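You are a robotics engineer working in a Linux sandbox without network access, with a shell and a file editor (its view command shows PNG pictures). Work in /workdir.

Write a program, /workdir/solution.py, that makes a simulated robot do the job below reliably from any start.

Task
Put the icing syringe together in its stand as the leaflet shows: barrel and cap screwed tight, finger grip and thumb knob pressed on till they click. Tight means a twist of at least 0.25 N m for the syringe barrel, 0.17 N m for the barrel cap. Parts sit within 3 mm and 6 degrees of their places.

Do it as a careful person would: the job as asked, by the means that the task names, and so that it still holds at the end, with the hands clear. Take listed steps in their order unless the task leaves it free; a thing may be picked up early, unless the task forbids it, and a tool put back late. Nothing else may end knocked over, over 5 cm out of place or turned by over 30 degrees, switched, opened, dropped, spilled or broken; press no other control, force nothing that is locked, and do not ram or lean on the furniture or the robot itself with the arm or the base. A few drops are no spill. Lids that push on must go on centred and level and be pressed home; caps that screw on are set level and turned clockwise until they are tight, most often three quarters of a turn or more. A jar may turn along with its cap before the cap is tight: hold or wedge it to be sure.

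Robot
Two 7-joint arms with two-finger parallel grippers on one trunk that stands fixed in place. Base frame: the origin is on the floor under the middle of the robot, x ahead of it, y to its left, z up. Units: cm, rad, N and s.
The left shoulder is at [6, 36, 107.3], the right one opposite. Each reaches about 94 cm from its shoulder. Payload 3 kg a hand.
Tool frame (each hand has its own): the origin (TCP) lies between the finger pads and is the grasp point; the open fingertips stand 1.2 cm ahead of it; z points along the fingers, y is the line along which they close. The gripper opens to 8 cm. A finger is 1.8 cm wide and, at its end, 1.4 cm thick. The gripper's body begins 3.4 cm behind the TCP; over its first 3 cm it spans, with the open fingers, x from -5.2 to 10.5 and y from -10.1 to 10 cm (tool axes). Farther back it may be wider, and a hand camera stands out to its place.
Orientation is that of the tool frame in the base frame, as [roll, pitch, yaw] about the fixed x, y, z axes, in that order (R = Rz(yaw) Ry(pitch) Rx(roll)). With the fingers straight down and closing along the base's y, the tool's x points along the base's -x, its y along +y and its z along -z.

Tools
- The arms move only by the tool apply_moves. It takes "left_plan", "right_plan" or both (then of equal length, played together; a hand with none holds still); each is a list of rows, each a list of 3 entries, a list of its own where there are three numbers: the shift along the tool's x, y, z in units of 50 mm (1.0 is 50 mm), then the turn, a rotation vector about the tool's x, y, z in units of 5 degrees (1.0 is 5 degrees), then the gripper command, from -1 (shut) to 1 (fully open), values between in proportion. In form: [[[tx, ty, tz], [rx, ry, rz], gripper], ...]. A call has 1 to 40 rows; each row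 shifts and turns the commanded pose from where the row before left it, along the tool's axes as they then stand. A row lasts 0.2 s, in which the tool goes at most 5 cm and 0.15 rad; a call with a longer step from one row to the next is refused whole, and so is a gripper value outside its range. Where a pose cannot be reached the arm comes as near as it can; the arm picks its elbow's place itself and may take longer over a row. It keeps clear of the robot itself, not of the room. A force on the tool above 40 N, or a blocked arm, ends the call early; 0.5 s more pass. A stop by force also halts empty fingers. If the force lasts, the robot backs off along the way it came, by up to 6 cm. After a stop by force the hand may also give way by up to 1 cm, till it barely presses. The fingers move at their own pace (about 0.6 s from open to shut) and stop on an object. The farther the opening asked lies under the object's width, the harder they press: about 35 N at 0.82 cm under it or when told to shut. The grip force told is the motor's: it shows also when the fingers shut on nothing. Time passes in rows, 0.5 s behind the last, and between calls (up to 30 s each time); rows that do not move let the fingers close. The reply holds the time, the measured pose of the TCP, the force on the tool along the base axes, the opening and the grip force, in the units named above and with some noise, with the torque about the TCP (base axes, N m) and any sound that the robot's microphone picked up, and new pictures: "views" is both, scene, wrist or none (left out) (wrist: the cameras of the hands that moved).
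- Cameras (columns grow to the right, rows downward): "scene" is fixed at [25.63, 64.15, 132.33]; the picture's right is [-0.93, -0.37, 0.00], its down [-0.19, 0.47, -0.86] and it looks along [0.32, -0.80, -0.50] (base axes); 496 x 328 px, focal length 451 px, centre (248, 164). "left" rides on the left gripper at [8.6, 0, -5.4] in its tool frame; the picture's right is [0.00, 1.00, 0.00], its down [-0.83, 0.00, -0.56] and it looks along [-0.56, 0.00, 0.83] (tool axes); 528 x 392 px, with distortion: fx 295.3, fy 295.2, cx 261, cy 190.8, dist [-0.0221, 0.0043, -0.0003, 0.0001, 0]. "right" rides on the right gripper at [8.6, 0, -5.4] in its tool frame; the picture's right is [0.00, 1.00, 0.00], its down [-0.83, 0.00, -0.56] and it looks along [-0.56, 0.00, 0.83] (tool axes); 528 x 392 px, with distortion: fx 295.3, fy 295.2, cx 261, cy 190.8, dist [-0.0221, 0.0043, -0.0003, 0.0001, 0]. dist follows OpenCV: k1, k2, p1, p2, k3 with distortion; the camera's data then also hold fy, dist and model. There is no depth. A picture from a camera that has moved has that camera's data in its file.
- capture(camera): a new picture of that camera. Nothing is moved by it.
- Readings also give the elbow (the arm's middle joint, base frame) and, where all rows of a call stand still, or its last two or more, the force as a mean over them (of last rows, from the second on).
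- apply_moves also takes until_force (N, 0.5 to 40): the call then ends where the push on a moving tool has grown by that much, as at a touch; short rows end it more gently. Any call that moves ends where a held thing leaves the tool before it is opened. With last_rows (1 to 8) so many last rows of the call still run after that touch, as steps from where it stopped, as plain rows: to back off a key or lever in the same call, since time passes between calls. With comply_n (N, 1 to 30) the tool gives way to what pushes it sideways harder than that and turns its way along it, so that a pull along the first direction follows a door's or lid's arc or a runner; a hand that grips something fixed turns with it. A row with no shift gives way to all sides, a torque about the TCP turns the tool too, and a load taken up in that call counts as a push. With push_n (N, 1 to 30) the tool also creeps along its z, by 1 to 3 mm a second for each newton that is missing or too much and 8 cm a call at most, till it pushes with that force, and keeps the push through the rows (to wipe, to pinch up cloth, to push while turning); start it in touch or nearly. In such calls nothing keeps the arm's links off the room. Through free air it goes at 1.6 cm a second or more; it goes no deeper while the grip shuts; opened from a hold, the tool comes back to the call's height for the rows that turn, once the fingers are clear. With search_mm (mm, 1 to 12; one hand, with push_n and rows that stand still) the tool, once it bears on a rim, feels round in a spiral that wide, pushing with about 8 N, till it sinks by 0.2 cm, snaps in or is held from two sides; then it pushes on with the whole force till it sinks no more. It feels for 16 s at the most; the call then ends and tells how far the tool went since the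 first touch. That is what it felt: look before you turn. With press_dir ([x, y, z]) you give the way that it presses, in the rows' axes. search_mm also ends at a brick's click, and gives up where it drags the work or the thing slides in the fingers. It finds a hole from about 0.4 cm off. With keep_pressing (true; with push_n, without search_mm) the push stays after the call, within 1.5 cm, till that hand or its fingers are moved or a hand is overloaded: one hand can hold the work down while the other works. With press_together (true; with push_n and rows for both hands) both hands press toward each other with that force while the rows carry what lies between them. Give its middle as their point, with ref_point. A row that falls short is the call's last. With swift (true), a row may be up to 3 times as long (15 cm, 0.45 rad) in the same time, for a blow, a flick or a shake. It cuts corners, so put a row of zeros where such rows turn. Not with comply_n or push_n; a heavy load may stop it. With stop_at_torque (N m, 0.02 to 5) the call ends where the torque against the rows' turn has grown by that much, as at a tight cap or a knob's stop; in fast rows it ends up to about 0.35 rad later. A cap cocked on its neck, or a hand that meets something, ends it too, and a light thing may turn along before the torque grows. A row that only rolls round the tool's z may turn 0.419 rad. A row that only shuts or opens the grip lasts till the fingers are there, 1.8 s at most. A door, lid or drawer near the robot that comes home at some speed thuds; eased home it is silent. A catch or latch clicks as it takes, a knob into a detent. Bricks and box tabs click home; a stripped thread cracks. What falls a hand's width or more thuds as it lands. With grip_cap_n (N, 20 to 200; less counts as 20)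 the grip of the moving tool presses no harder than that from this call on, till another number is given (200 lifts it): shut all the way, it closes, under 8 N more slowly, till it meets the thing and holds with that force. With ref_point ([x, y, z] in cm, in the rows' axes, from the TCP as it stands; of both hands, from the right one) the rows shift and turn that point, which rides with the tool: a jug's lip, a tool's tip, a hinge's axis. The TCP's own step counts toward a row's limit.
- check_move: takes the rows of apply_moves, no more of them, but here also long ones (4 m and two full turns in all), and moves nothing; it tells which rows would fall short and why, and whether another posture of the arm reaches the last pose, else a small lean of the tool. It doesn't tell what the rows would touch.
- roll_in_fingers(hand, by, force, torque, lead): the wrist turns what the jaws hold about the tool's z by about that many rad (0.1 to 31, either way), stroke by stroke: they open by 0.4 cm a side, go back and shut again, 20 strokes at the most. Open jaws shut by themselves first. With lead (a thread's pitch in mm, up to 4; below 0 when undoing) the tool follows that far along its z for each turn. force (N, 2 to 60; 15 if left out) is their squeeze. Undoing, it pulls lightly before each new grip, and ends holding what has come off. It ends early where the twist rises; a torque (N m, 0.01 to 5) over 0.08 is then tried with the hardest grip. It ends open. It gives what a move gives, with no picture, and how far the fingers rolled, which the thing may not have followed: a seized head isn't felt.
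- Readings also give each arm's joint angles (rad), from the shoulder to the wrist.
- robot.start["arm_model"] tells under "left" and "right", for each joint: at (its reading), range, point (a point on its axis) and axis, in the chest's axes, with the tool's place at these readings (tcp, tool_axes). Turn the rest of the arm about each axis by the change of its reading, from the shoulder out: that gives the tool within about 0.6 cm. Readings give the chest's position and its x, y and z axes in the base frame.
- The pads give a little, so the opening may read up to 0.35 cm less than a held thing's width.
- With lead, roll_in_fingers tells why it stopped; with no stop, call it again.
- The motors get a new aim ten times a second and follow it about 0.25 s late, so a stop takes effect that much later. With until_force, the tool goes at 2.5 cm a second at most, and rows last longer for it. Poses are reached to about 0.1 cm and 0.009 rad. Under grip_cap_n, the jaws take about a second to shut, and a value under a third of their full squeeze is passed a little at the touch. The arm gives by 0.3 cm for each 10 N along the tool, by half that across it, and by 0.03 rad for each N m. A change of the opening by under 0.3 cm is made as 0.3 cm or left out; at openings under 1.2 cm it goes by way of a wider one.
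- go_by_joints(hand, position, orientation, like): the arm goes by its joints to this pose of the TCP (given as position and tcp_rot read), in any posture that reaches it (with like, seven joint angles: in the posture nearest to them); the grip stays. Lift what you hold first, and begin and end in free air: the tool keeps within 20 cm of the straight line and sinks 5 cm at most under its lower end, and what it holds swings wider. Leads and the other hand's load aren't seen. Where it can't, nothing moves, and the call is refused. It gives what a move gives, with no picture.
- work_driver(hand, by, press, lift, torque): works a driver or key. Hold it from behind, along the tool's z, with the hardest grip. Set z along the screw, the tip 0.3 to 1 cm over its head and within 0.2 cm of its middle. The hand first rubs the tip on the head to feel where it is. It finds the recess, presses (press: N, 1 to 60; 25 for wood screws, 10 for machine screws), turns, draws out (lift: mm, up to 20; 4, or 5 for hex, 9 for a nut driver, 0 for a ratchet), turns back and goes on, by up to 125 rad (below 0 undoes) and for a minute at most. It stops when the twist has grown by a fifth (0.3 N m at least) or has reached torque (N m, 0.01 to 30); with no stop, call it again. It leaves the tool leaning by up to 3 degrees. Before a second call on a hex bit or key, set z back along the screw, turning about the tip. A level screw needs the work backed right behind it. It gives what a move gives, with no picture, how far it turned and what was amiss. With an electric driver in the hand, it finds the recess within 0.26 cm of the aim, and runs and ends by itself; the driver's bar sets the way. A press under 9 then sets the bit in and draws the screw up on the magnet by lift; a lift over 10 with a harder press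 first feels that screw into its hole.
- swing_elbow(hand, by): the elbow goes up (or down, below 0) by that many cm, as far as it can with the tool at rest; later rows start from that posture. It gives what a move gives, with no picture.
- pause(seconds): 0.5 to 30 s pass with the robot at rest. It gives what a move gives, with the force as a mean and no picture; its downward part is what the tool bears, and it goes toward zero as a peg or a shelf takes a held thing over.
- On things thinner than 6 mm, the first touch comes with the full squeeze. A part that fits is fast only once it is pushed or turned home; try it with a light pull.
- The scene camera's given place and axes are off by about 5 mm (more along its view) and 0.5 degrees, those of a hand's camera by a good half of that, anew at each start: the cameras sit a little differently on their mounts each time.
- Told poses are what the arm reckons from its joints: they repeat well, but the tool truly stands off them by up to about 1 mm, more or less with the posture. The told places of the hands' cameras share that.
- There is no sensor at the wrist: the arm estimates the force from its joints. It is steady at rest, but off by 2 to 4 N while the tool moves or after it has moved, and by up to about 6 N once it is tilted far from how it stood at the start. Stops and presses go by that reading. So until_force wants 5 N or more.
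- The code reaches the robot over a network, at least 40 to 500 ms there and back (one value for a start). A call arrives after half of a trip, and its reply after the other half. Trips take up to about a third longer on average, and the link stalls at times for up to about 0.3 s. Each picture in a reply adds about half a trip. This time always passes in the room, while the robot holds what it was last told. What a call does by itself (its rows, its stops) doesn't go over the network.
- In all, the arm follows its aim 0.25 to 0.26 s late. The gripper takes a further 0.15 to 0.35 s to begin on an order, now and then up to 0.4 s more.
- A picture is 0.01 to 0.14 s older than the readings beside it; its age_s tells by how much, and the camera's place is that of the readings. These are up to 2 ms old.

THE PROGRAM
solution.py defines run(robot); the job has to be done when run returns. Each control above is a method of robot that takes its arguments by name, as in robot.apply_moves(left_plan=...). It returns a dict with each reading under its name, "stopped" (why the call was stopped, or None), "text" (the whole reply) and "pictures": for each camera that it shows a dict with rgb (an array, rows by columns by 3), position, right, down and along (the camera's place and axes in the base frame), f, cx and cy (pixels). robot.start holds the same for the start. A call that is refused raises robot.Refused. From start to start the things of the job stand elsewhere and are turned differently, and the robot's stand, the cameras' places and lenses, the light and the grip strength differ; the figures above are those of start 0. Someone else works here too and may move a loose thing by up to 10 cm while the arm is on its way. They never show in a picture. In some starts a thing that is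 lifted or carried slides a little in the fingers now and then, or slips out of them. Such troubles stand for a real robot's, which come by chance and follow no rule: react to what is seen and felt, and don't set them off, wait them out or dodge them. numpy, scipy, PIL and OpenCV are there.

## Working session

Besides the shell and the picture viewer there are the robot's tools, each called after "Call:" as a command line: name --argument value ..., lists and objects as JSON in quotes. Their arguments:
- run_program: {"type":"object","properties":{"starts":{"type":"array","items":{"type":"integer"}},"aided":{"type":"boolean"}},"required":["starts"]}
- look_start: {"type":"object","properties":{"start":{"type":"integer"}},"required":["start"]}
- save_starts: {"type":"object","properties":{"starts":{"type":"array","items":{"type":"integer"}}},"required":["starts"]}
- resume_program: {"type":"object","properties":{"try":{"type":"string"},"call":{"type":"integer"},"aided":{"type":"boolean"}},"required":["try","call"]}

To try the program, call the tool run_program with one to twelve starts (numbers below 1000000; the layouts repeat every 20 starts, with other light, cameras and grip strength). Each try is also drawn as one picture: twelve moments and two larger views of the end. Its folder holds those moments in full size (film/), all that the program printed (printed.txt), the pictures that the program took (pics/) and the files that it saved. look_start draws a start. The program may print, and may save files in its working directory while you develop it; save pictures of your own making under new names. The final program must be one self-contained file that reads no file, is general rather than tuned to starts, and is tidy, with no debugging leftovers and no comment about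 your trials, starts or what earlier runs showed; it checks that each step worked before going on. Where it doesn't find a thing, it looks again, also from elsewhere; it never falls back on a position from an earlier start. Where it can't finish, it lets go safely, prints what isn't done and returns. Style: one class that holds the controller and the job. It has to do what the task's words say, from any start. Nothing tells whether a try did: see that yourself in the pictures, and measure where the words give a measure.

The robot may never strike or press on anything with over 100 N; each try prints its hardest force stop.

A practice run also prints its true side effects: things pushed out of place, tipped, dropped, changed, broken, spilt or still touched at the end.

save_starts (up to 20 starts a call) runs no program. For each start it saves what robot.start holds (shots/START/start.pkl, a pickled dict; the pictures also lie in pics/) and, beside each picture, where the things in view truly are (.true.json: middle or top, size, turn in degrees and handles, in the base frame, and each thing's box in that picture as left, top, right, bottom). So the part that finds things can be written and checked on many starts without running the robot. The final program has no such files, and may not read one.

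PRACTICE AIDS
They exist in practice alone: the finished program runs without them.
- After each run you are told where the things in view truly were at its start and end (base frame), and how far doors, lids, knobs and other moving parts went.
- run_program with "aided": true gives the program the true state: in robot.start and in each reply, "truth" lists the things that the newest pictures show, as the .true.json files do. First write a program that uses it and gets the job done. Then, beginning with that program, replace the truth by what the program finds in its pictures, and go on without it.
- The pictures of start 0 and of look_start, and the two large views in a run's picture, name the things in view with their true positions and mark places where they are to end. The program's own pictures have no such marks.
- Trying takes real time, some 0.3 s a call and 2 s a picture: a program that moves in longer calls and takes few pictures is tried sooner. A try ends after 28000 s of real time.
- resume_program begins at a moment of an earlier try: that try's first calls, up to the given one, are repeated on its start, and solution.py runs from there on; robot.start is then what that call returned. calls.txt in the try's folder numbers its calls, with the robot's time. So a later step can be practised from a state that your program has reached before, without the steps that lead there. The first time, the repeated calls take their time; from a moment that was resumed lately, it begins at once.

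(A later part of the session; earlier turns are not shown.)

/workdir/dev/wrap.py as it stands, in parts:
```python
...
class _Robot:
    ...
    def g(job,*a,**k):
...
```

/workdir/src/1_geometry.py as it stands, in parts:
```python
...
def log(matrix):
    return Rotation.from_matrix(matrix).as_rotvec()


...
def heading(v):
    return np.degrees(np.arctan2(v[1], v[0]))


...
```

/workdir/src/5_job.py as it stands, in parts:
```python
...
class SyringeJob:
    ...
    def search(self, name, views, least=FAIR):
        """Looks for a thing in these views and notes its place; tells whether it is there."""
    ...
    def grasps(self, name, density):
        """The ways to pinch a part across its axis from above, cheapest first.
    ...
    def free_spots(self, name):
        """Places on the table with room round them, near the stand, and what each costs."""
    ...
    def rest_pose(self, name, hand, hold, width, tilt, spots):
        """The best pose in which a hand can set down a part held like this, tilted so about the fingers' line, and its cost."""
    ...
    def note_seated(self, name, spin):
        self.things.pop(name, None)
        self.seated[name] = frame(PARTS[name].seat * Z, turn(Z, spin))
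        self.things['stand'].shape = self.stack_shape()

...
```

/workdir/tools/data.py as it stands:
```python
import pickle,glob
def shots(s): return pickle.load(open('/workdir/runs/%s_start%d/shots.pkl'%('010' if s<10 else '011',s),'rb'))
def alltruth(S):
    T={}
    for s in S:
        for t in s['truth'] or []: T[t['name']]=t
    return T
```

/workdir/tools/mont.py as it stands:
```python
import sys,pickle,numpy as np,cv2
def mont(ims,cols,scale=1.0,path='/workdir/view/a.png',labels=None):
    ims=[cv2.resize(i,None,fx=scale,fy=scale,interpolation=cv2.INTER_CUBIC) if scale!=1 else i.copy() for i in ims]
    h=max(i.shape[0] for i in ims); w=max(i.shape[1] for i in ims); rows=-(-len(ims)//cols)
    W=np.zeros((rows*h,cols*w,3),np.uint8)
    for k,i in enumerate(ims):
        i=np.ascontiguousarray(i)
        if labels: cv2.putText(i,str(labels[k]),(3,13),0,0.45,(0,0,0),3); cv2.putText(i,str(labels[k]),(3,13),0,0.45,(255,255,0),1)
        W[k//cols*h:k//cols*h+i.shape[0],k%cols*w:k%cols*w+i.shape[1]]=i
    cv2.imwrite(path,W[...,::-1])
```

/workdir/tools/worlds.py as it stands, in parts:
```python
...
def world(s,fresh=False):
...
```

```bash
cd /workdir && sed -n 600,830p src/5_job.py; cat dev/wrap.py; cat tools/ov.sh; cat tools/ed.py
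```

```text
            raise RuntimeError(f'the {name} did not go in')
        if name == 'barrel':  # it has to press the seal in before its thread takes
            self.push(self.rolls(0, 12), 27)
        if name in SNAPPED:
            self.press_home(name)
        self.note_seated(name, spin)

    def height_over_seat(self):
        return (self.tool() @ self.load.hold)[2, 3] - TABLE - PARTS[self.load.name].seat

    def press_home(self, name):
        """Presses on till the part clicks."""
        for force in (28, 34):
            self.descend(raised(self.tool(), -0.6 - force / 15), force)
            if 'snap' in self.now['text']:
                return self.fastened.add(name)

    def press_with_tips(self, name):
        """Presses a part that sits too high with the fingertips, one on each side of the stand's axis."""
        self.openings[self.hand] = 2.3 if name == 'seal' else 1.3
        self.look_at_stand()
        top = apply(self.seat_pose(name, 0), (1.2 + {'seal': 1.9, 'grip': 1.15}.get(name, SHAPES[name].skin[:, 2].max())) * Z)
        yaws = heading(self.seat_pose(name, 0)[:3, 0]) + heading(self.seated[name][:3, 0]) + np.arange(0, 360, LOOKS[name][1] or 30)
        poses = pointing_down(top + 2 * Z, yaws)
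        pose = self.cheapest(poses, self.rate(self.hand, poses, self.cloud(), self.maps(['stand'])))
        self.travel(raised(pose, 5))
        self.settle(pose)
        self.descend(raised(pose, -2.3), 8)
        self.press_home(name)
        self.rise(7)

    def mount(self, name):
        """Fetches a part and puts it in its place, setting it down on the way where it needs a new grasp."""
        for _ in range(5):
            if name not in self.things and not self.load:
                self.find(name)
            if name in self.things and self.is_home(self.things[name], PARTS[name].play):
                return self.note_seated(name, heading(self.things[name].pose[:3, 0]) - heading(self.seat_pose(name, 0)[:3, 0]))
            rest = None if self.load else self.pick(name)
            if rest is None:
                return self.insert(name)
            self.set_down(rest)
        raise RuntimeError(f'the {name} could not be brought upright')

    # ------------------------------------------------------------ screwing

    def steady_twist(self):
        self.now = self.robot.pause(seconds=0.5)
        return self.reading('wrist_torque')[2]

    def twist(self, rows, width, push):
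        """Turns what the fingers hold while pressing the stand onto the table, and lets go.
        Returns the twist that it bore, against the reading with open fingers."""
        self.push(self.rolls(0, 5), push)
        self.push(rows(), push)
        if self.now['stopped']:
            raise RuntimeError('the turn was stopped')
        loaded = self.steady_twist()
        self.set_opening(width + FINGER_GAP)
        return loaded - self.steady_twist()

    def stroke(self, name, axis, degrees, push):
        """One clockwise stroke of the wrist on a part that stands on its thread; returns the twist at its end."""
        spec, arm = PARTS[name], self.arms[self.hand]
        height, behind, width = spec.holds[0]
        if not self.load:
            ahead, back = wrist_room(arm, self.reading('joint angles')) - 25
            if ahead < degrees:
                back = min(back, max(degrees, 120) - ahead)
                self.send(self.rows(raised(self.tool(), 1)[None]) + self.rolls(-back, int(back / 22) + 1))
            lift = spec.seat + height + behind + PITCH * max(0, THREAD - self.turned[name]) / 360
            self.settle(pointing_down((*axis, TABLE + lift), heading(-self.tool()[:3, 0])))
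            self.close_on(width, spec.squeeze)
        degrees = min(degrees, wrist_room(arm, self.reading('joint angles'))[0] - 25)
        twist = self.twist(lambda: self.rolls(degrees, int(degrees / (15 if degrees > 45 else 5)) + 1), width, push)
        self.turned[name] += degrees
        if twist < 0.12:  # a part that turns freely draws the fingers to its axis; one that they slip on does not
            axis[:] = self.tool()[:2, 3]
        return twist

    def reach_over(self, name):
        """Brings the open fingers down round a part that stands on its thread."""
        spec = PARTS[name]
        height, behind, width = spec.holds[0]
        self.openings[self.hand] = width + FINGER_GAP
        self.look_at_stand()
        goal = pointing_down(apply(self.seat_pose(name, 0), (height + behind + 0.8) * Z), heading(-self.tool()[:3, 0]))
        self.settle(raised(goal, 3.5))
        self.descend(goal, 7)
        if self.now['stopped']:
            raise RuntimeError(f'the fingers met something on their way to the {name}')

    def screw_barrel(self):
        if not self.load:
            self.reach_over('barrel')
        axis, firm = self.tool()[:2, 3], 0
        while firm < 2:
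            if self.turned['barrel'] > 1.6 * THREAD:
                self.unseat('barrel')
                raise RuntimeError('the barrel does not get tight')
            left = THREAD - 15 - self.turned['barrel']
            degrees, push = (min(left, 270), 14) if left > 20 and not firm else (13 if firm else 22, 18)
            firm += self.stroke('barrel', axis, degrees, push) > (0.27 if firm else 0.32)
        self.rise(8)

    def screw_cap(self):
        """The boss slips in the fingers before the cap is tight, so the last bit is done by the rim."""
        if self.turned['cap'] < THREAD + 30:
            if not self.load:
                self.reach_over('cap')
            axis = self.tool()[:2, 3]
            while self.turned['cap'] < THREAD + 30:
                self.stroke('cap', axis, max(40, min(THREAD + 40 - self.turned['cap'], 270)), 7)
            self.rise(7)
        if not self.tighten_cap():
            self.turned['cap'] = THREAD - 360
            raise RuntimeError('the cap does not get tight')

    def tighten_cap(self):
        """Short strokes on the cap's rim, with the hand aslant to clear the rod.
        The cap is tight when it bears the twist twice, or when it drags the pressed stand round with it."""
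        height, _, width = PARTS['cap'].holds[1]
        self.openings[self.hand] = width + FINGER_GAP
        self.look_at_stand()
        before, middle = self.things['stand'].pose, apply(self.seat_pose('cap', 0), height * Z)
        yaws, tilts = np.array(list(product(range(0, 360, 15), (-60, -70, 60, 70)))).T
        poses, cloud, maps = pointing_down(middle, yaws, tilts) @ frame(-0.3 * Z), self.cloud(), self.maps(['stand'])
        cost = self.rate(self.hand, poses, cloud, maps) + self.rate(self.hand, spun(poses, middle, -15), cloud, maps)
        cost[brushes(poses, width + FINGER_GAP, self.things['stand'])] = np.inf
        start, firm = self.cheapest(poses, cost), []
        self.travel(raised(start, 8))
        self.settle(raised(start, 2))
        self.descend(start, 7)
        while sum(firm) < 2 and len(firm) < 4:
            self.settle(start)
            self.close_on(width, 32)
            firm.append(self.twist(lambda: self.rows(spun(self.tool(), middle, np.array([-3, -6, -9]))), width, 11) > 0.24)
        self.rise(8)
        if sum(firm) == 2:
            return True
        self.look_at_stand()
        return difference(self.things['stand'], before)[1] > 3

    # ------------------------------------------------------------ checking

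    def is_home(self, thing, above):
        """Whether a measured part stands on the stand's axis, upright, and no higher than this over its seat."""
        if 'stand' not in self.things:
            return False
        seat = aligned(self.seat_pose(thing.name, 0), thing.pose, 60 if thing.name == 'ring' else 0)
        shift, swing = difference(thing, raised(seat, self.things['stand'].pose[2, 3] - TABLE))
        if thing.name == 'seal':  # it may hang askew on the nozzle, so its highest point counts
            return np.linalg.norm(shift[:2]) < 0.6 and shift[2] + swing / 30 < above and swing < 40
        return np.linalg.norm(shift[:2]) < 0.35 and shift[2] < above and swing < 7

    def confirm(self, name):
        """Looks whether the newest part is home. If it is not, it counts as loose again, and its true place is noted."""
        views, spec = self.look_at_stand(), PARTS[name]
        place = self.seated[name]
        self.unseat(name)
        thing, known = make_thing(name, self.things['stand'].pose @ place, TUMBLED), self.others(name)
        fit([thing], views, known, (3, 2, 1.5, 1, 0.8))
        if thing.match < 1.15 * SURE and name not in self.fastened:
            rival = search_stand(name, views, known, self.seat_pose(name, 0), min(spec.mouth - spec.seat, 3) + 1.6)
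            thing = rival if rival.match > thing.match + 0.08 and rival.score > FAIR else thing
        if name in self.fastened or thing.match > 0.8 * FAIR and self.is_home(thing, spec.short + 0.2):
            self.note_seated(name, heading(place[:3, 0]))
            return self.is_home(thing, spec.play)
        if thing.match > FAIR:
            self.things[name] = thing
        raise RuntimeError(f'the {name} is not in its place')

    # ------------------------------------------------------------ the whole

    def assemble(self, name):
        if name not in self.seated:
            self.mount(name)
            if name in self.turned:
                self.turned[name] = 0
        if name in self.turned and name not in self.fastened:
            self.screw_barrel() if name == 'barrel' else self.screw_cap()
            self.fastened.add(name)
        if self.load:
            self.set_opening(self.load.width + FINGER_GAP)
            self.rise(7)
        if not self.confirm(name) and name not in self.fastened:
            self.press_with_tips(name)
            if not self.confirm(name) and name not in self.fastened:
                raise RuntimeError(f'the {name} sits too high')

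    def draw_back(self):
        """Gets the hand clear after a failure; a part that is already in the stand is let go."""
        if self.load.name in self.seated if self.load else self.reading('gripper_force') > 4:
            self.set_opening(self.reading('opening') + FINGER_GAP)
        lift = np.clip(108 - self.tool()[2, 3], 0, 2 if self.load else 7)
        self.send(self.rows(self.line(self.tool(), raised(self.tool(), lift), 1)))

    def attempt(self, step, *arguments):
        """Does a step; after a failure it draws back and tries again, a little differently."""
        for self.failures in range(8):
            try:
                if self.failures:
                    self.draw_back()
                return step(*arguments)
            except (RuntimeError, self.robot.Refused) as error:
                trouble = error
        raise RuntimeError(trouble)

    def withdraw(self):
        if self.load:
            self.lay_aside()
        self.park()

    def run(self):
        left = list(PARTS)
        try:
            self.attempt(self.survey)
            while left:
                self.attempt(self.assemble, left[0])
                left.pop(0)
        except RuntimeError as error:
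            print(f'Not done: {", ".join(left)}; {error}.')
        try:
            self.attempt(self.withdraw)
        except RuntimeError as error:
            print(f'Not done: parking the hand; {error}.')


def run(robot):
    SyringeJob(robot).run()

# ======== development only: logging ========
import time as _time, pickle as _pickle, traceback as _tb, sys as _sys
_log=open('log.txt','w'); _depth=[0]; _rec=open('replies.pkl','wb')
_NAME={'stand':'syringe stand','ring':'nozzle ring','nozzle':'star nozzle','seal':'silicone seal','barrel':'syringe barrel','plunger':'syringe plunger','cap':'barrel cap','grip':'finger grip','knob':'thumb knob','holder':'nozzle holder'}
def _p(*a): print(' '*_depth[0]+' '.join(str(x) for x in a),file=_log,flush=True)
def _r(v,n=2): return np.round(np.array(v,float),n).tolist()
class _Robot:
    def __init__(s,r): s.r=r; s.start=r.start; s.Refused=r.Refused; s.truth={}; s.n=0; s.pics=0; s.t=0; s.keep(r.start)
    def keep(s,rep):
        for t in rep.get('truth') or []: s.truth[t['name']]=t
        s.t=rep.get('time',s.t)
        _pickle.dump({k:({c:{a:b for a,b in p.items() if a!='rgb'} for c,p in v.items()} if k=='pictures' else v) for k,v in rep.items()},_rec); _rec.flush()
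    def __getattr__(s,name):
        def call(**k):
            s.n+=1
            try: rep=getattr(s.r,name)(**k)
            except s.Refused as e: _p('REFUSED',name,e); _pickle.dump(str(e),_rec); raise
            s.keep(rep)
            if name=='capture': s.pics+=1; _p('#%d picture %d'%(s.n,s.pics))
            elif name=='check_move':
                if 'fall short' in rep['text']: _p('#%d check'%s.n,rep['text'][rep['text'].find('('):][:120].replace('\n',' '))
            elif name=='apply_moves':
                h='left' if 'left_plan' in k else 'right'; o={a:b for a,b in k.items() if 'plan' not in a and a!='press_dir'}
                heard=[l for l in rep['text'].split('\n') if l.startswith('heard') or 'search' in l.lower()]
                if o or rep['stopped'] or heard: _p('#%d t%.0f'%(s.n,rep['time']),o,rep[h+'_position'],'F',rep[h+'_wrist_force'],'op',rep[h+'_opening'],rep[h+'_gripper_force'],(rep['stopped'] or '').replace('the force on the tool changed by as much as was asked; the commanded pose now li','touch~').split('~')[0][:120],heard or '')
            return rep
        return call
def _desc(job,t):
    o='%s at %s tilt %.1f yaw %.1f m %.2f sh %.2f'%(t.name,_r(middle_of(t)),angle(t.pose[:3,2],Z),heading(t.pose[:3,0]),t.match,t.shown)
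    tr=job.robot.truth.get(_NAME.get(t.name))
    if tr: o+=' | true %s t%d y%d'%(tr['centre'],tr['tilt'],tr['yaw'])
    return o
def _wrap(name):
    f=getattr(SyringeJob,name)
    def g(job,*a,**k):
        args=[x for x in a if isinstance(x,(str,int,float))]; t0=_time.process_time()
        loud=name in('survey','mount','pick','insert','set_down','screw_barrel','screw_cap','tighten_cap','find','draw_back','press_with_tips','confirm','reach_over')
        if loud: _p('>',name,*args,'t%.0f cpu%.0f #%d'%(job.robot.t,t0,job.robot.n),job.hand); _depth[0]+=1
        old=job.load.hold if job.load else None
        try: out=f(job,*a,**k)
        except Exception as e:
            if not getattr(e,'told',0):
                e.told=1; _p('!!',name,repr(e))
                if not isinstance(e,RuntimeError): _p(_tb.format_exc())
            raise
        finally:
            if loud: _depth[0]-=1
        dt='(%.1fs)'%(_time.process_time()-t0)
        if name in('track','search'): _p(name,out,_desc(job,job.things[a[0]]) if a[0] in job.things else a[0],dt)
        elif name=='plan_shove': _p('shove',out.hand,_r(out.shift),'cost %.1f'%out.cost,dt)
        elif name=='plan_grasp' and out: _p('plan',out.hand,'kind',out.kind,'slant %.0f'%out.slant,'op %.1f'%out.opening,'cost %.1f'%out.cost,'rest',out.rest,dt)
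        elif name=='check_hold':
            d=job.load.hold@np.linalg.inv(old); m=SHAPES[job.load.name].middle
            _p('hold change',_r(apply(job.load.hold,m)-apply(old,m)),_r(np.degrees(log(d[:3,:3])),1),'m0 %.2f max %.2f'%(_last[-20],max(_last[-20:])),_desc(job,make_thing(job.load.name,job.tool()@job.load.hold)))
        elif name=='is_home':
            if a[0].name in job.carried and 'stand' in job.things: _p('is_home',out,_r(difference(a[0],job.seat_pose(a[0].name,0))[0]),_desc(job,a[0]))
        elif name in('twist','rod_tip','height_over_seat'): _p(name,_r(out),job.turned if name=='twist' else '')
        elif name=='survey':
            for h,c in job.cameras.items(): _p(h,_r(c.mount[:3,3]),_r(np.degrees(log(c.mount[:3,:3]))))
        elif name=='assemble':
            tr=job.robot.truth.get(_NAME[a[0]]); _p('mounted',a[0],tr and (tr['centre'],tr['tilt'],tr['foot_top_z']))
        return out
    setattr(SyringeJob,name,g)
_last=[]; _fit=fit
def fit(things,*a,**k):
    _fit(things,*a,**k); _last.append(things[0].match)
for _n in [n for n in vars(SyringeJob) if n[0]!='_' and callable(getattr(SyringeJob,n))]: _wrap(_n)
_run=run
def run(robot):
    r=_Robot(robot)
    try: _run(r)
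    except Exception as e: print('CRASH',repr(e)); _p('CRASH',_tb.format_exc())
    _p('END t%.0f cpu%.0f pics %d'%(r.t,_time.process_time(),r.pics))
cd /workdir; for r in runs/$1_*; do echo == $r; grep -e '!!' -e CRASH -e END -e shove -e '> find' -e 'press_with' $r/log.txt | cut -c1-150; cat $r/printed.txt; done; python tools/moved.py "$1_*"; python tools/tw.py $(cd runs; ls -d $1_*) | grep -v '^$' | sed 's/\[F[0-9]*\]//g'
G,V,F,A,J,W=['/workdir/'+x for x in('src/1_geometry.py','src/2_vision.py','src/3_finding.py','src/4_arm.py','src/5_job.py','dev/wrap.py')]
def sub(f,a,b,n=1):
    s=open(f).read(); assert s.count(a)>=1,(f,a); assert n==0 or s.count(a)==1,('many',f,a); open(f,'w').write(s.replace(a,b))
def between(f,a,b,new):
    s=open(f).read(); i=s.index(a); j=s.index(b,i+1); open(f,'w').write(s[:i]+new+s[j:])
```

```bash
cd /workdir && cat /tmp/c7.py; cat tools/replay.py; ls runs | tail -30; cp -r src old/src_025; df -h /workdir | tail -1
```

```text
exec(open('/workdir/tools/replay.py').read())
import os
for run in sys.argv[1:]:
  for d in sorted(glob.glob('/workdir/runs/'+run)):
    V=load(os.path.basename(d)); pics=[]
    for l in open(d+'/log.txt'):
        m=re.search(r'picture (\d+)',l)
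        if m: pics.append(int(m[1]))
        m=re.search(r'(track) \w+ barrel at (\[.*?\]) tilt ([\d.]+) yaw ([-\d.]+).*true (\[.*?\]) t(\d+)',l)
        if m and np.linalg.norm(np.subtract(eval(m[2]),eval(m[5])))<.9 and 45<float(m[3])<135:
            c,tilt,yaw=np.array(eval(m[5])),float(m[3]),float(m[4]); vs=[V[p] for p in pics[-2:]]
            ax=turn(Z,yaw)@turn(X,90); p=frame(c,ax)@frame(-5*Z)
            if barrel_upside(make_thing('barrel',p),vs,())<0: p=p@frame((0,0,10),turn(X,180))
            o=''
            for nm,model,flip in (('plain',SHAPES['barrel'],0),('lined',HELD_SHAPES['barrel'],0),('flip',HELD_SHAPES['barrel'],1)):
                res={}
                for dz in (-.6,-.3,0,.3,.6):
                    q=p@frame(dz*Z); q=q@frame((0,0,10),turn(X,180)) if flip else q
                    t=make_thing('barrel',q,model=model); fit([t],vs,(),(2,1.5,1,.8)); res[round(float((middle_of(t)-c)@p[:3,2]),1)]=round(float(t.match),2)
                o+=' %s %s'%(nm,' '.join('%.1f:%.2f'%kv for kv in sorted(res.items())))
            print(os.path.basename(d)[4:],o,flush=True)
import sys,pickle,glob,re; sys.path[:0]=['/workdir/tools']
exec(''.join(open(f).read() for f in sorted(glob.glob('/workdir/src/[1-9]_*.py'))))
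from mont import mont
def load(run):
    """list of (picture dict, last reading, truth)"""
    d=glob.glob('/workdir/runs/'+run)[0]; f=open(d+'/replies.pkl','rb'); out=[None]; files=sorted(glob.glob(d+'/pics/*.png')); files=[x for x in files if not x.split('/')[-1].startswith('000')]
    rd=None; first=True
    while True:
        try: r=pickle.load(f)
        except EOFError: break
        if isinstance(r,str): continue
        if 'left_position' in r: rd=r
        if r.get('pictures') and not first:
            for c,p in r['pictures'].items():
                p['rgb']=cv2.imread(files[len(out)-1])[...,::-1].copy(); out.append(Record(pic=p,cam=c,rd=rd,truth={t['name']:t for t in r.get('truth') or []}))
        first=False
    cams={h:Record(mount=np.eye(4),wood=None) for h in SIDE}
    for l in open(d+'/log.txt'):
        m=re.match(r'(left|right) (\[.*?\]) (\[.*?\])',l)
        if m: cams[m[1]].mount=frame(eval(m[2]),exp(np.radians(eval(m[3]))))
    V=[None]
    for s in out[1:]:
        h=s.cam; v=make_view(s.pic,cams[h],s.rd[h+'_opening'],frame(s.rd[h+'_position'],Rotation.from_euler('xyz',s.rd[h+'_tcp_rot']).as_matrix())); v.truth=s.truth; v.hand=h; V.append(v)
    for h,c in cams.items(): c.wood=wood_chroma([v for v in V[1:9] if v.hand==h] or V[1:3])
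    return V
def draw(v,things,crop=None,scale=2):
    im=cv2.resize(v.rgb,None,fx=scale,fy=scale,interpolation=cv2.INTER_CUBIC)
    for t in things:
        i,_=outline(t,v,())
        for p in project(v,apply(t.pose,t.shape.at[i])): cv2.circle(im,tuple(((p+.5)*scale-.5).round().astype(int)),1,(0,255,0),-1)
    return im if crop is None else im[crop[1]*scale:crop[3]*scale,crop[0]*scale:crop[2]*scale]
017_start32
018_start32
019_start32
020_start0
020_start5
021_start0
021_start5
021_start6
022_start0
022_start10
022_start5
022_start6
023_start0
023_start102
023_start107
023_start109
023_start114
023_start6
024_start109
024_start114
024_start15
024_start28
024_start33
024_start37
025_start114
025_start21
025_start23
025_start24
025_start31
025_start35
/dev/vda        252G  2.8G   79G   4% /
```

```bash
cd /workdir && cat /tmp/c6.py; time python /tmp/c6.py '025_*' '024_*' 2>&1 | cut -c1-200
```

```text
exec(open('/workdir/tools/replay.py').read())
import os
for run in sys.argv[1:]:
  for d in sorted(glob.glob('/workdir/runs/'+run)):
    V=load(os.path.basename(d)); pics=[]; o=[]
    for l in open(d+'/log.txt'):
        m=re.search(r'picture (\d+)',l)
        if m: pics.append(int(m[1]))
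        m=re.search(r'(track|search) True barrel at (\[.*?\]) tilt ([\d.]+) yaw ([-\d.]+).*true (\[.*?\]) t(\d+)',l)
        if m and np.linalg.norm(np.subtract(eval(m[2]),eval(m[5])))<.9:
            c,tilt,yaw=np.array(eval(m[2])),float(m[3]),float(m[4]); tr=V[pics[-1]].truth.get('syringe barrel')
            vs=V[1:9] if len(pics)==14 else [V[p] for p in pics[-2:]]
            if tilt>45 and tilt<135:
                best=None
                for sg in (0,90):
                    ax=turn(Z,yaw+sg)@turn(X,90); t=make_thing('barrel',frame(c,ax)@frame(-5*Z)); fit([t],vs,(),(1.5,1,.8))
                    if best is None or t.match>best.match: best=t
                t=best
            else: t=make_thing('barrel',frame(c,turn(X,round(tilt/180)*180))@frame(-5*Z)); fit([t],vs,(),(1.5,1,.8))
            o.append('%s t%d:%s'%(m[1][0],tilt,' '.join('%.1f'%barrel_upside(t,[v],()) for v in vs)))
    print(os.path.basename(d),' | '.join(o),flush=True)
025_start114 s t90:0.0 0.0 -1.8 -5.7 -2.7 -4.8 -6.0 0.0 | t t90:-7.1 -9.2 | t t0:0.4 1.5 | s t0:0.1 -0.0 | t t0:1.4 0.6
025_start21 s t90:0.0 0.0 0.0 -3.3 -3.8 -4.9 0.0 0.0 | t t90:-6.2 -6.6 | t t0:0.8 1.3
025_start23 s t90:0.0 0.0 0.0 -3.7 -3.3 -4.9 0.0 0.0 | t t89:-5.1 -4.2 | t t0:1.0 0.7
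025_start24 s t90:0.0 0.0 -3.0 -4.9 -1.2 -1.6 -2.4 0.0 | t t90:-8.4 -5.8 | s t0:0.6 0.1 | t t0:1.7 1.1
025_start31 s t90:0.0 0.0 0.0 4.1 4.2 4.3 0.0 0.0 | t t90:9.1 9.1 | s t90:8.2 6.8 | t t90:-3.8 -0.7 | s t180:1.8 0.4 | t t180:-0.0 0.0 | t t90:-8.4 -8.9 | t t0:1.2 -0.1
025_start35 s t90:0.0 -3.0 -6.3 -8.0 0.0 -3.2 -5.4 -3.5 | t t90:-8.9 -7.9 | t t90:-10.0 -5.3 | s t90:-6.0 -7.6 | s t90:0.0 0.0 | s t90:0.0 0.0 | t t90:-9.7 -6.7 | s t0:0.0 0.3 | t t0:0.4 0.7
024_start109 s t90:0.0 0.0 -4.5 -5.6 0.0 -4.4 -6.5 0.0 | t t90:-8.1 -7.6 | t t0:0.6 1.3
024_start114 s t90:0.0 0.0 -1.8 -5.1 -2.8 -4.8 -5.8 0.0 | t t90:-6.9 -6.7 | t t0:-0.6 1.2
024_start15 s t90:0.0 2.7 6.3 6.6 0.0 2.3 4.2 4.5 | t t90:7.3 6.6 | s t90:-4.2 -0.7 | s t90:-6.9 -7.0 | t t90:-6.9 -7.0 | t t90:-8.0 -6.5 | s t90:-4.5 -7.6 | t t90:-5.5 -4.8 | s t90:6.5 7.5 | t t90:-6
024_start28 s t90:0.0 0.0 0.0 -3.4 -3.7 -4.5 0.0 0.0 | s t90:-7.5 -3.3 | t t90:-7.5 -3.3 | t t0:1.2 -0.2
024_start33 s t90:0.0 0.0 0.0 5.5 0.0 5.0 6.0 0.0 | t t90:7.9 4.4 | t t0:0.3 -0.4
024_start37 s t90:2.7 4.2 4.8 0.0 0.0 0.0 3.4 3.4 | t t90:8.1 3.5 | t t0:0.8 0.7
real	0m12.352s
user	0m11.505s
sys	0m0.674s
```

```bash
cd /workdir && grep -c 'rest 15' runs/02[0-5]*/log.txt | grep -v ':0'; grep -h -B1 -A6 'rest 15' runs/02[3-5]*/log.txt | cut -c1-170 | head -80; echo; grep -h 'rest [0-9]' runs/02[2-5]*/log.txt | awk '{print $2,$4,$6,$8,$10,$12}' | sort | uniq -c | sort -rn | head -50
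```

```text
runs/020_start5/log.txt:3
runs/021_start5/log.txt:1
runs/022_start5/log.txt:1
runs/023_start0/log.txt:1
runs/025_start24/log.txt:1
runs/025_start31/log.txt:1
 > pick barrel t177 cpu35 #128 left
  plan right kind 1 slant 75 op 5.1 cost 0.9 rest 15 (1.0s)
  #133 picture 33
  #136 picture 34
  track True barrel at [64.03, -19.6, 75.89] tilt 90.0 yaw 170.6 m 0.54 sh 1.00 | true [63.9, -19.5, 76.0] t90 y81 (0.1s)
  #138 t194 {'until_force': 7} [64.36, -17.49, 76.32] F [1.3, 1.6, 0.4] op 5.1 0.2  
  #139 t196 {'grip_cap_n': 32} [64.36, -17.48, 76.34] F [1.5, 1.7, 0.5] op 3.89 35.1  
 > set_down 15 t198 cpu36 #140 right
--
 > pick barrel t202 cpu33 #132 left
  plan left kind 1 slant 105 op 5.1 cost 3.4 rest 15 (1.0s)
  #135 picture 33
  #138 picture 34
  track True barrel at [64.57, -4.44, 75.99] tilt 90.0 yaw -15.1 m 0.50 sh 1.00 | true [64.5, -4.4, 76.0] t90 y75 (0.1s)
  #141 t216 {'until_force': 7} [65.11, -2.67, 76.37] F [5.2, -3.0, 1.9] op 5.11 0.0  
  #142 t218 {'grip_cap_n': 32} [65.1, -2.67, 76.37] F [5.3, -2.9, 1.8] op 3.92 32.0  
 > set_down 15 t220 cpu34 #143 left
--
 > pick barrel t208 cpu32 #128 left
  plan right kind 0 slant 75 op 5.1 cost 1.7 rest 15 (1.3s)
  #133 picture 33
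  #136 picture 34
  track True barrel at [46.15, -19.21, 75.82] tilt 90.0 yaw 87.8 m 0.59 sh 1.00 | true [46.2, -19.1, 76.0] t90 y-2 (0.1s)
  #139 t228 {'until_force': 7} [49.76, -19.35, 76.29] F [1.5, 1.3, 0.0] op 5.11 0.1  
  #140 t230 {'grip_cap_n': 32} [49.76, -19.36, 76.3] F [2.2, 1.0, 0.4] op 3.92 31.7  
 > set_down 15 t232 cpu34 #141 right

      2 right 0 60 5.1 0.7 0
      1 right 1 90 5.1 1.1 0
      1 right 1 75 5.1 1.6 15
      1 right 1 75 5.1 0.9 15
      1 right 1 120 5.1 1.9 90
      1 right 0 90 5.1 2.9 0
      1 right 0 90 5.1 1.5 0
      1 right 0 90 5.1 1.4 0
      1 right 0 90 5.1 0.4 0
      1 right 0 90 5.1 0.3 0
      1 right 0 90 5.1 0.1 0
      1 right 0 75 5.1 1.7 15
      1 right 0 60 5.1 1.1 0
      1 right 0 15 4.0 1.8 0
      1 left 1 90 5.1 2.4 0
      1 left 1 75 5.1 1.0 0
      1 left 1 75 5.1 0.8 0
      1 left 1 109 5.8 5.8 90
      1 left 1 105 5.1 3.4 15
      1 left 0 90 5.1 2.8 0
      1 left 0 90 5.1 1.0 0
      1 left 0 90 5.1 0.8 0
      1 left 0 90 5.1 0.7 0
      1 left 0 90 5.1 0.6 0
      1 left 0 90 5.1 0.5 0
      1 left 0 90 5.1 0.2 0
      1 left 0 75 5.1 2.5 0
      1 left 0 75 5.1 0.9 0
      1 left 0 75 5.1 0.6 0
      1 left 0 75 4.8 4.6 0
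      1 left 0 62 5.8 5.6 0
      1 left 0 45 5.1 0.9 0
      1 left 0 120 3.3 3.6 64
      1 left 0 108 3.0 3.7 64
```

```bash
cd /workdir && python - <<'E'
import glob,re
for f in sorted(glob.glob('runs/02[2-5]*/log.txt')):
    L=open(f).read().split('\n'); name=None; out=[]
    for i,l in enumerate(L):
        m=re.search(r'> insert (\w+)',l)
        if m: name=m[1]; first=True
        if name and 'height_over_seat' in l and first:
            first=False
            out.append('%s:%s%s'%(name[:4],l.split()[1],'' if 'touch' in L[i-1] else '[NOSTOP]'))
    print(f[5:-8],' '.join(out))
E
```

```text
022_start0 ring:0.08 nozz:0.07 seal:1.23
022_start10 ring:-0.08 nozz:-0.04 seal:1.15 barr:0.77 plun:-0.18 cap:0.71 grip:0.06 knob:0.16
022_start5 ring:0.08 nozz:0.36 seal:1.18 barr:0.81 plun:0.1 cap:0.87 grip:0.25 knob:0.25
022_start6 ring:-0.05 nozz:0.44 seal:1.2 barr:0.84
023_start0 ring:0.0 nozz:-0.02 seal:1.22 barr:0.67 plun:-0.01 cap:0.71 grip:0.91 grip:0.88 knob:0.12
023_start102 ring:0.2 nozz:1.62 nozz:0.45 seal:1.16 barr:1.3 plun:0.13 cap:0.99 grip:0.36 knob:0.35
023_start107 ring:0.67 ring:0.07 nozz:0.46 seal:1.27 barr:1.26 plun:-0.04 cap:0.74 grip:1.08 grip:0.22 knob:0.16
023_start109 ring:0.81 ring:0.27 nozz:0.78 seal:1.26 barr:1.24 plun:0.18 cap:1.19 cap:1.16 grip:0.45 knob:0.56
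023_start114 
023_start6 ring:0.65 ring:-0.0 nozz:0.5 seal:1.29 barr:1.23 plun:-0.06 cap:0.9 grip:0.21 knob:0.17
024_start109 ring:-0.01 nozz:0.77 seal:1.35 barr:0.77 plun:-0.02 cap:0.91 grip:0.13 knob:0.18
024_start114 ring:0.73 nozz:0.06 seal:1.06 barr:0.72 plun:-0.15 cap:0.9 grip:1.1 knob:0.29
024_start15 ring:0.02 nozz:0.05 seal:1.33 barr:0.66 plun:-0.05 cap:0.78 grip:0.19 knob:0.23
024_start28 ring:0.08 nozz:0.01 seal:1.33 barr:1.3 plun:0.03 cap:0.7 grip:0.12 knob:0.18
024_start33 ring:0.03 nozz:-0.04 seal:1.29 barr:1.32 plun:-0.15 cap:0.68 grip:1.06 knob:0.17
024_start37 ring:-0.04 nozz:0.05 seal:1.36 barr:1.33 plun:-0.17 cap:0.83 grip:0.19 knob:0.18
025_start114 ring:-0.02 nozz:0.06 seal:1.29 barr:1.39 plun:-0.06 cap:0.89 grip:0.93 knob:0.34
025_start21 ring:-0.02 nozz:0.29 seal:1.2 barr:1.16 plun:-0.09 cap:0.98 grip:0.22 knob:0.19
025_start23 ring:-0.03 nozz:-0.05 seal:1.27 barr:1.24 plun:-0.13 cap:0.69 grip:1.01 knob:0.13
025_start24 ring:0.05 nozz:0.08 seal:1.32 barr:0.74 plun:0.04 cap:0.85 grip:0.16 knob:0.21
025_start31 ring:-0.07 nozz:-0.04 seal:1.25 barr:1.21 plun:0.04 cap:0.94 grip:0.16 knob:0.26
025_start35 ring:-0.0 nozz:0.51 seal:1.26 barr:0.75 plun:0.02 cap:0.85 grip:1.12 knob:0.21
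```

```bash
cd /workdir && cat tools/worlds.py; cat /tmp/r2.sh; ls tools shots | head -70
```

```text
import sys,time,pickle,glob; sys.path[:0]=['/workdir/tools']
exec(''.join(open(f).read() for f in sorted(glob.glob('/workdir/src/[1-9]_*.py'))))
from data import *
def views_of(S,cams):
    out=[]
    for s in S:
        h=s['cam']; rd=s['rd']; out.append(make_view(s['pic'],cams[h],rd[h+'_opening'],frame(rd[h+'_position'],Rotation.from_euler('xyz',rd[h+'_tcp_rot']).as_matrix())))
    return out
def world(s,fresh=False):
    st=pickle.load(open('/workdir/shots/%d/start.pkl'%s,'rb')); job=SyringeJob(Record(start=st)); f='/tmp/world%d.pkl'%s
    job.now=dict(st)
    for h,a in job.arms.items():
        q=np.array([st[h+'_joint angles']]); g=pointing_down((36,44*a.side,108),-40*a.side); s0,s1=stance(a,job.tool(h)),stance(a,g)
        q=postures(a,q[0],s0,s1[None])[0]
        job.now[h+'_joint angles']=q[0].tolist(); job.now[h+'_position']=g[:3,3].tolist(); job.now[h+'_tcp_rot']=Rotation.from_matrix(g[:3,:3]).as_euler('xyz').tolist()
    import os
    if os.path.exists(f) and not fresh:
        th,lf,job.table,job.backdrop=pickle.load(open(f,'rb')); job.things={n:make_thing(n,p) for n,p in th.items()}; job.leaflets=[make_thing('leaflet',p) for p in lf]; return job
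    S=shots(s); A=views_of(S,job.cameras); job.cameras['right'].wood=wood_chroma(A[2:5]); job.cameras['left'].wood=wood_chroma(A[8:11]); V=A[2:5]+A[8:11]
    job.map_room(V)
    for n in('stand','ring','cap','knob'): job.search(n,V,0.2)
    fit(list(job.things.values()),A[2:],job.leaflets,(5,4,3,2,1.5,1,.8),list(job.cameras.values()))
    job.things={'stand':job.things['stand']}
    for n in ('ring', 'cap', 'knob', 'barrel', 'plunger', 'grip', 'nozzle', 'seal'): job.search(n,V)
    if s==0: job.things['plunger']=make_thing('plunger',frame((*alltruth(S)['syringe plunger']['centre'][:2],74)))
    job.map_room(V)
    pickle.dump(({n:t.pose for n,t in job.things.items()},[t.pose for t in job.leaflets],job.table,job.backdrop),open(f,'wb')); return job
if __name__=='__main__':
  for s in map(int,sys.argv[1:]):
    job=world(s); o=''; t0=time.time()
    for n in PARTS:
        try:
            g=job.plan_grasp(n); o+='%s %s%d/%d%s %.1f%s  '%(n[:4],g.hand[0],g.kind,g.slant,'' if abs(g.opening-g.width-1.2)<.01 else 'T',g.cost,'' if g.rest is None else ' R%d'%g.rest)
        except (RuntimeError,KeyError) as e: o+=n+' FAIL %r  '%e
        job.things.pop(n,None); job.note_seated(n,0)
    print(s,'%.0fs'%(time.time()-t0),o,flush=True)
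export OMP_NUM_THREADS=1 OPENBLAS_NUM_THREADS=1; python $1 0 1 2 3 4 5 6 7 8 9 > /tmp/a.txt 2>&1 & python $1 10 11 12 13 14 15 16 17 18 19 > /tmp/b.txt 2>&1; wait; cat /tmp/a.txt /tmp/b.txt
shots:
0
1
10
11
12
13
14
15
16
17
18
19
2
3
4
5
6
7
8
9

tools:
build.sh
calib0.py
cam0.py
data.py
ed.py
handshape.py
lg.sh
measure.py
mk.sh
mont.py
moved.py
ov.sh
replay.py
rp.py
shots.py
tr.py
truth.py
tw.py
worlds.py
```

```bash
cd /workdir && cat > /tmp/c8.py <<'E'
import sys; a=sys.argv[1:]; sys.argv=sys.argv[:1]
__name__='x'; exec(open('/workdir/tools/worlds.py').read())
for s in map(int,a):
    job=world(s)
    for n in ('ring','nozzle','seal'): job.things.pop(n,None); job.note_seated(n,0)
    for density in (0,1,5):
        kinds={}
        for grasp in job.grasps('barrel',density): kinds.setdefault((grasp.hand, grasp.kind, round(heading(grasp.hold[::2, 2]) / 15)), grasp)
        G=list(kinds.values())
        if G: break
    spots=job.free_spots('barrel'); o='%d d%d n%d spots %s\n'%(s,density,len(G),[tuple(p.round().astype(int).tolist()) for p,_ in spots]); t0=time.time()
    for tilt in (0,8,15):
        c=[g.cost+job.rest_pose('barrel',g.hand,g.hold,g.width,tilt,spots)[1] for g in G]
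        o+='   t%d: first12 %.1f all %.1f (#%s)'%(tilt,min(c[:12],default=99),min(c,default=99),np.argmin(c) if c else '')
    print(o,'%.0fs'%(time.time()-t0),flush=True)
E
sh /tmp/r2.sh /tmp/c8.py
```

```text
0 d0 n19 spots [(55, 10), (54, 16), (53, 22), (50, 6), (64, -18), (52, 28)]
   t0: first12 inf all 3.8 (#14)   t8: first12 1.7 all 1.7 (#10)   t15: first12 1.2 all 1.2 (#4) 3s
1 d0 n34 spots [(50, -16), (42, 12), (46, -20), (51, -22), (42, 18), (46, -26)]
   t0: first12 0.9 all 0.9 (#2)   t8: first12 0.6 all 0.6 (#2)   t15: first12 0.5 all 0.5 (#2) 6s
2 d0 n8 spots [(46, 1), (42, 7), (56, -2), (42, 14), (44, 41), (56, -12)]
   t0: first12 2.6 all 2.6 (#0)   t8: first12 2.6 all 2.6 (#0)   t15: first12 2.6 all 2.6 (#0) 1s
3 d0 n29 spots [(42, 16), (54, -6), (42, 22), (54, -18), (55, -12), (55, 0)]
   t0: first12 1.8 all 1.8 (#7)   t8: first12 1.4 all 1.4 (#7)   t15: first12 1.3 all 1.3 (#7) 5s
4 d0 n12 spots [(52, 21), (54, 27), (54, 33), (59, -6), (54, -2), (52, 15)]
   t0: first12 inf all inf (#0)   t8: first12 5.5 all 5.5 (#11)   t15: first12 3.7 all 3.7 (#9) 2s
5 d0 n7 spots [(53, -18), (52, 1), (58, -22), (52, -12), (52, 22), (52, -5)]
   t0: first12 inf all inf (#0)   t8: first12 inf all inf (#0)   t15: first12 2.0 all 2.0 (#6) 1s
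6 d0 n25 spots [(52, -19), (46, -18), (55, -24), (42, 4), (44, 26), (58, -20)]
   t0: first12 0.7 all 0.7 (#1)   t8: first12 0.7 all 0.7 (#1)   t15: first12 0.7 all 0.7 (#1) 4s
7 d0 n34 spots [(48, -8), (39, 18), (44, -12), (38, -14), (43, -18), (53, -4)]
   t0: first12 1.2 all 1.2 (#9)   t8: first12 0.6 all 0.6 (#0)   t15: first12 0.6 all 0.6 (#0) 6s
8 d0 n14 spots [(51, -22), (40, 11), (40, 17), (43, 6), (44, 22), (37, 22)]
   t0: first12 3.7 all 3.7 (#2)   t8: first12 3.6 all 3.6 (#2)   t15: first12 3.4 all 3.4 (#2) 2s
9 d0 n21 spots [(42, 0), (42, 6), (42, 12), (42, 18), (42, 28), (57, -26)]
   t0: first12 0.7 all 0.7 (#1)   t8: first12 0.7 all 0.7 (#4)   t15: first12 0.5 all 0.5 (#1) 3s
10 d0 n20 spots [(47, -6), (47, -16), (55, -21), (49, -22), (61, -21), (55, 12)]
   t0: first12 0.5 all 0.5 (#0)   t8: first12 0.5 all 0.5 (#0)   t15: first12 0.5 all 0.5 (#0) 4s
11 d0 n30 spots [(47, 21), (48, 27), (49, -2), (46, -22), (54, 12), (58, -10)]
   t0: first12 1.8 all 1.8 (#1)   t8: first12 1.8 all 1.8 (#1)   t15: first12 1.6 all 1.6 (#1) 5s
12 d0 n26 spots [(48, -7), (42, -10), (46, -14), (54, -5), (44, 14), (46, 20)]
   t0: first12 0.7 all 0.7 (#2)   t8: first12 0.6 all 0.6 (#2)   t15: first12 0.5 all 0.5 (#3) 5s
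13 d0 n32 spots [(40, -12), (48, -8), (52, 26), (52, -12), (36, -15), (52, -4)]
   t0: first12 2.1 all 1.3 (#12)   t8: first12 1.2 all 1.2 (#12)   t15: first12 0.8 all 0.8 (#6) 5s
14 d0 n17 spots [(48, -10), (42, -9), (56, -1), (42, 40), (42, 22), (58, 24)]
   t0: first12 1.2 all 1.2 (#5)   t8: first12 0.5 all 0.5 (#0)   t15: first12 0.6 all 0.6 (#0) 3s
15 d5 n0 spots [(52, -22), (37, -1), (37, 21), (52, -31), (52, 22), (44, -18)]
   t0: first12 99.0 all 99.0 (#)   t8: first12 99.0 all 99.0 (#)   t15: first12 99.0 all 99.0 (#) 0s
16 d0 n33 spots [(44, 24), (46, 30), (42, 18), (46, 36), (42, 40), (40, 33)]
   t0: first12 1.0 all 1.0 (#5)   t8: first12 1.1 all 1.1 (#5)   t15: first12 1.1 all 1.1 (#5) 6s
17 d0 n31 spots [(55, -8), (44, 22), (42, 28), (46, 17), (43, 34), (52, -12)]
   t0: first12 1.4 all 1.4 (#4)   t8: first12 1.2 all 1.2 (#1)   t15: first12 1.2 all 1.2 (#1) 5s
18 d0 n27 spots [(56, -31), (47, 20), (46, -32), (60, -26), (53, 2), (53, 20)]
   t0: first12 0.4 all 0.4 (#4)   t8: first12 0.3 all 0.3 (#4)   t15: first12 0.3 all 0.3 (#4) 5s
19 d0 n20 spots [(44, 2), (42, -26), (49, -1), (55, -2), (52, -26), (40, -32)]
   t0: first12 1.3 all 1.3 (#2)   t8: first12 1.1 all 1.1 (#2)   t15: first12 1.0 all 1.0 (#2) 3s
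```

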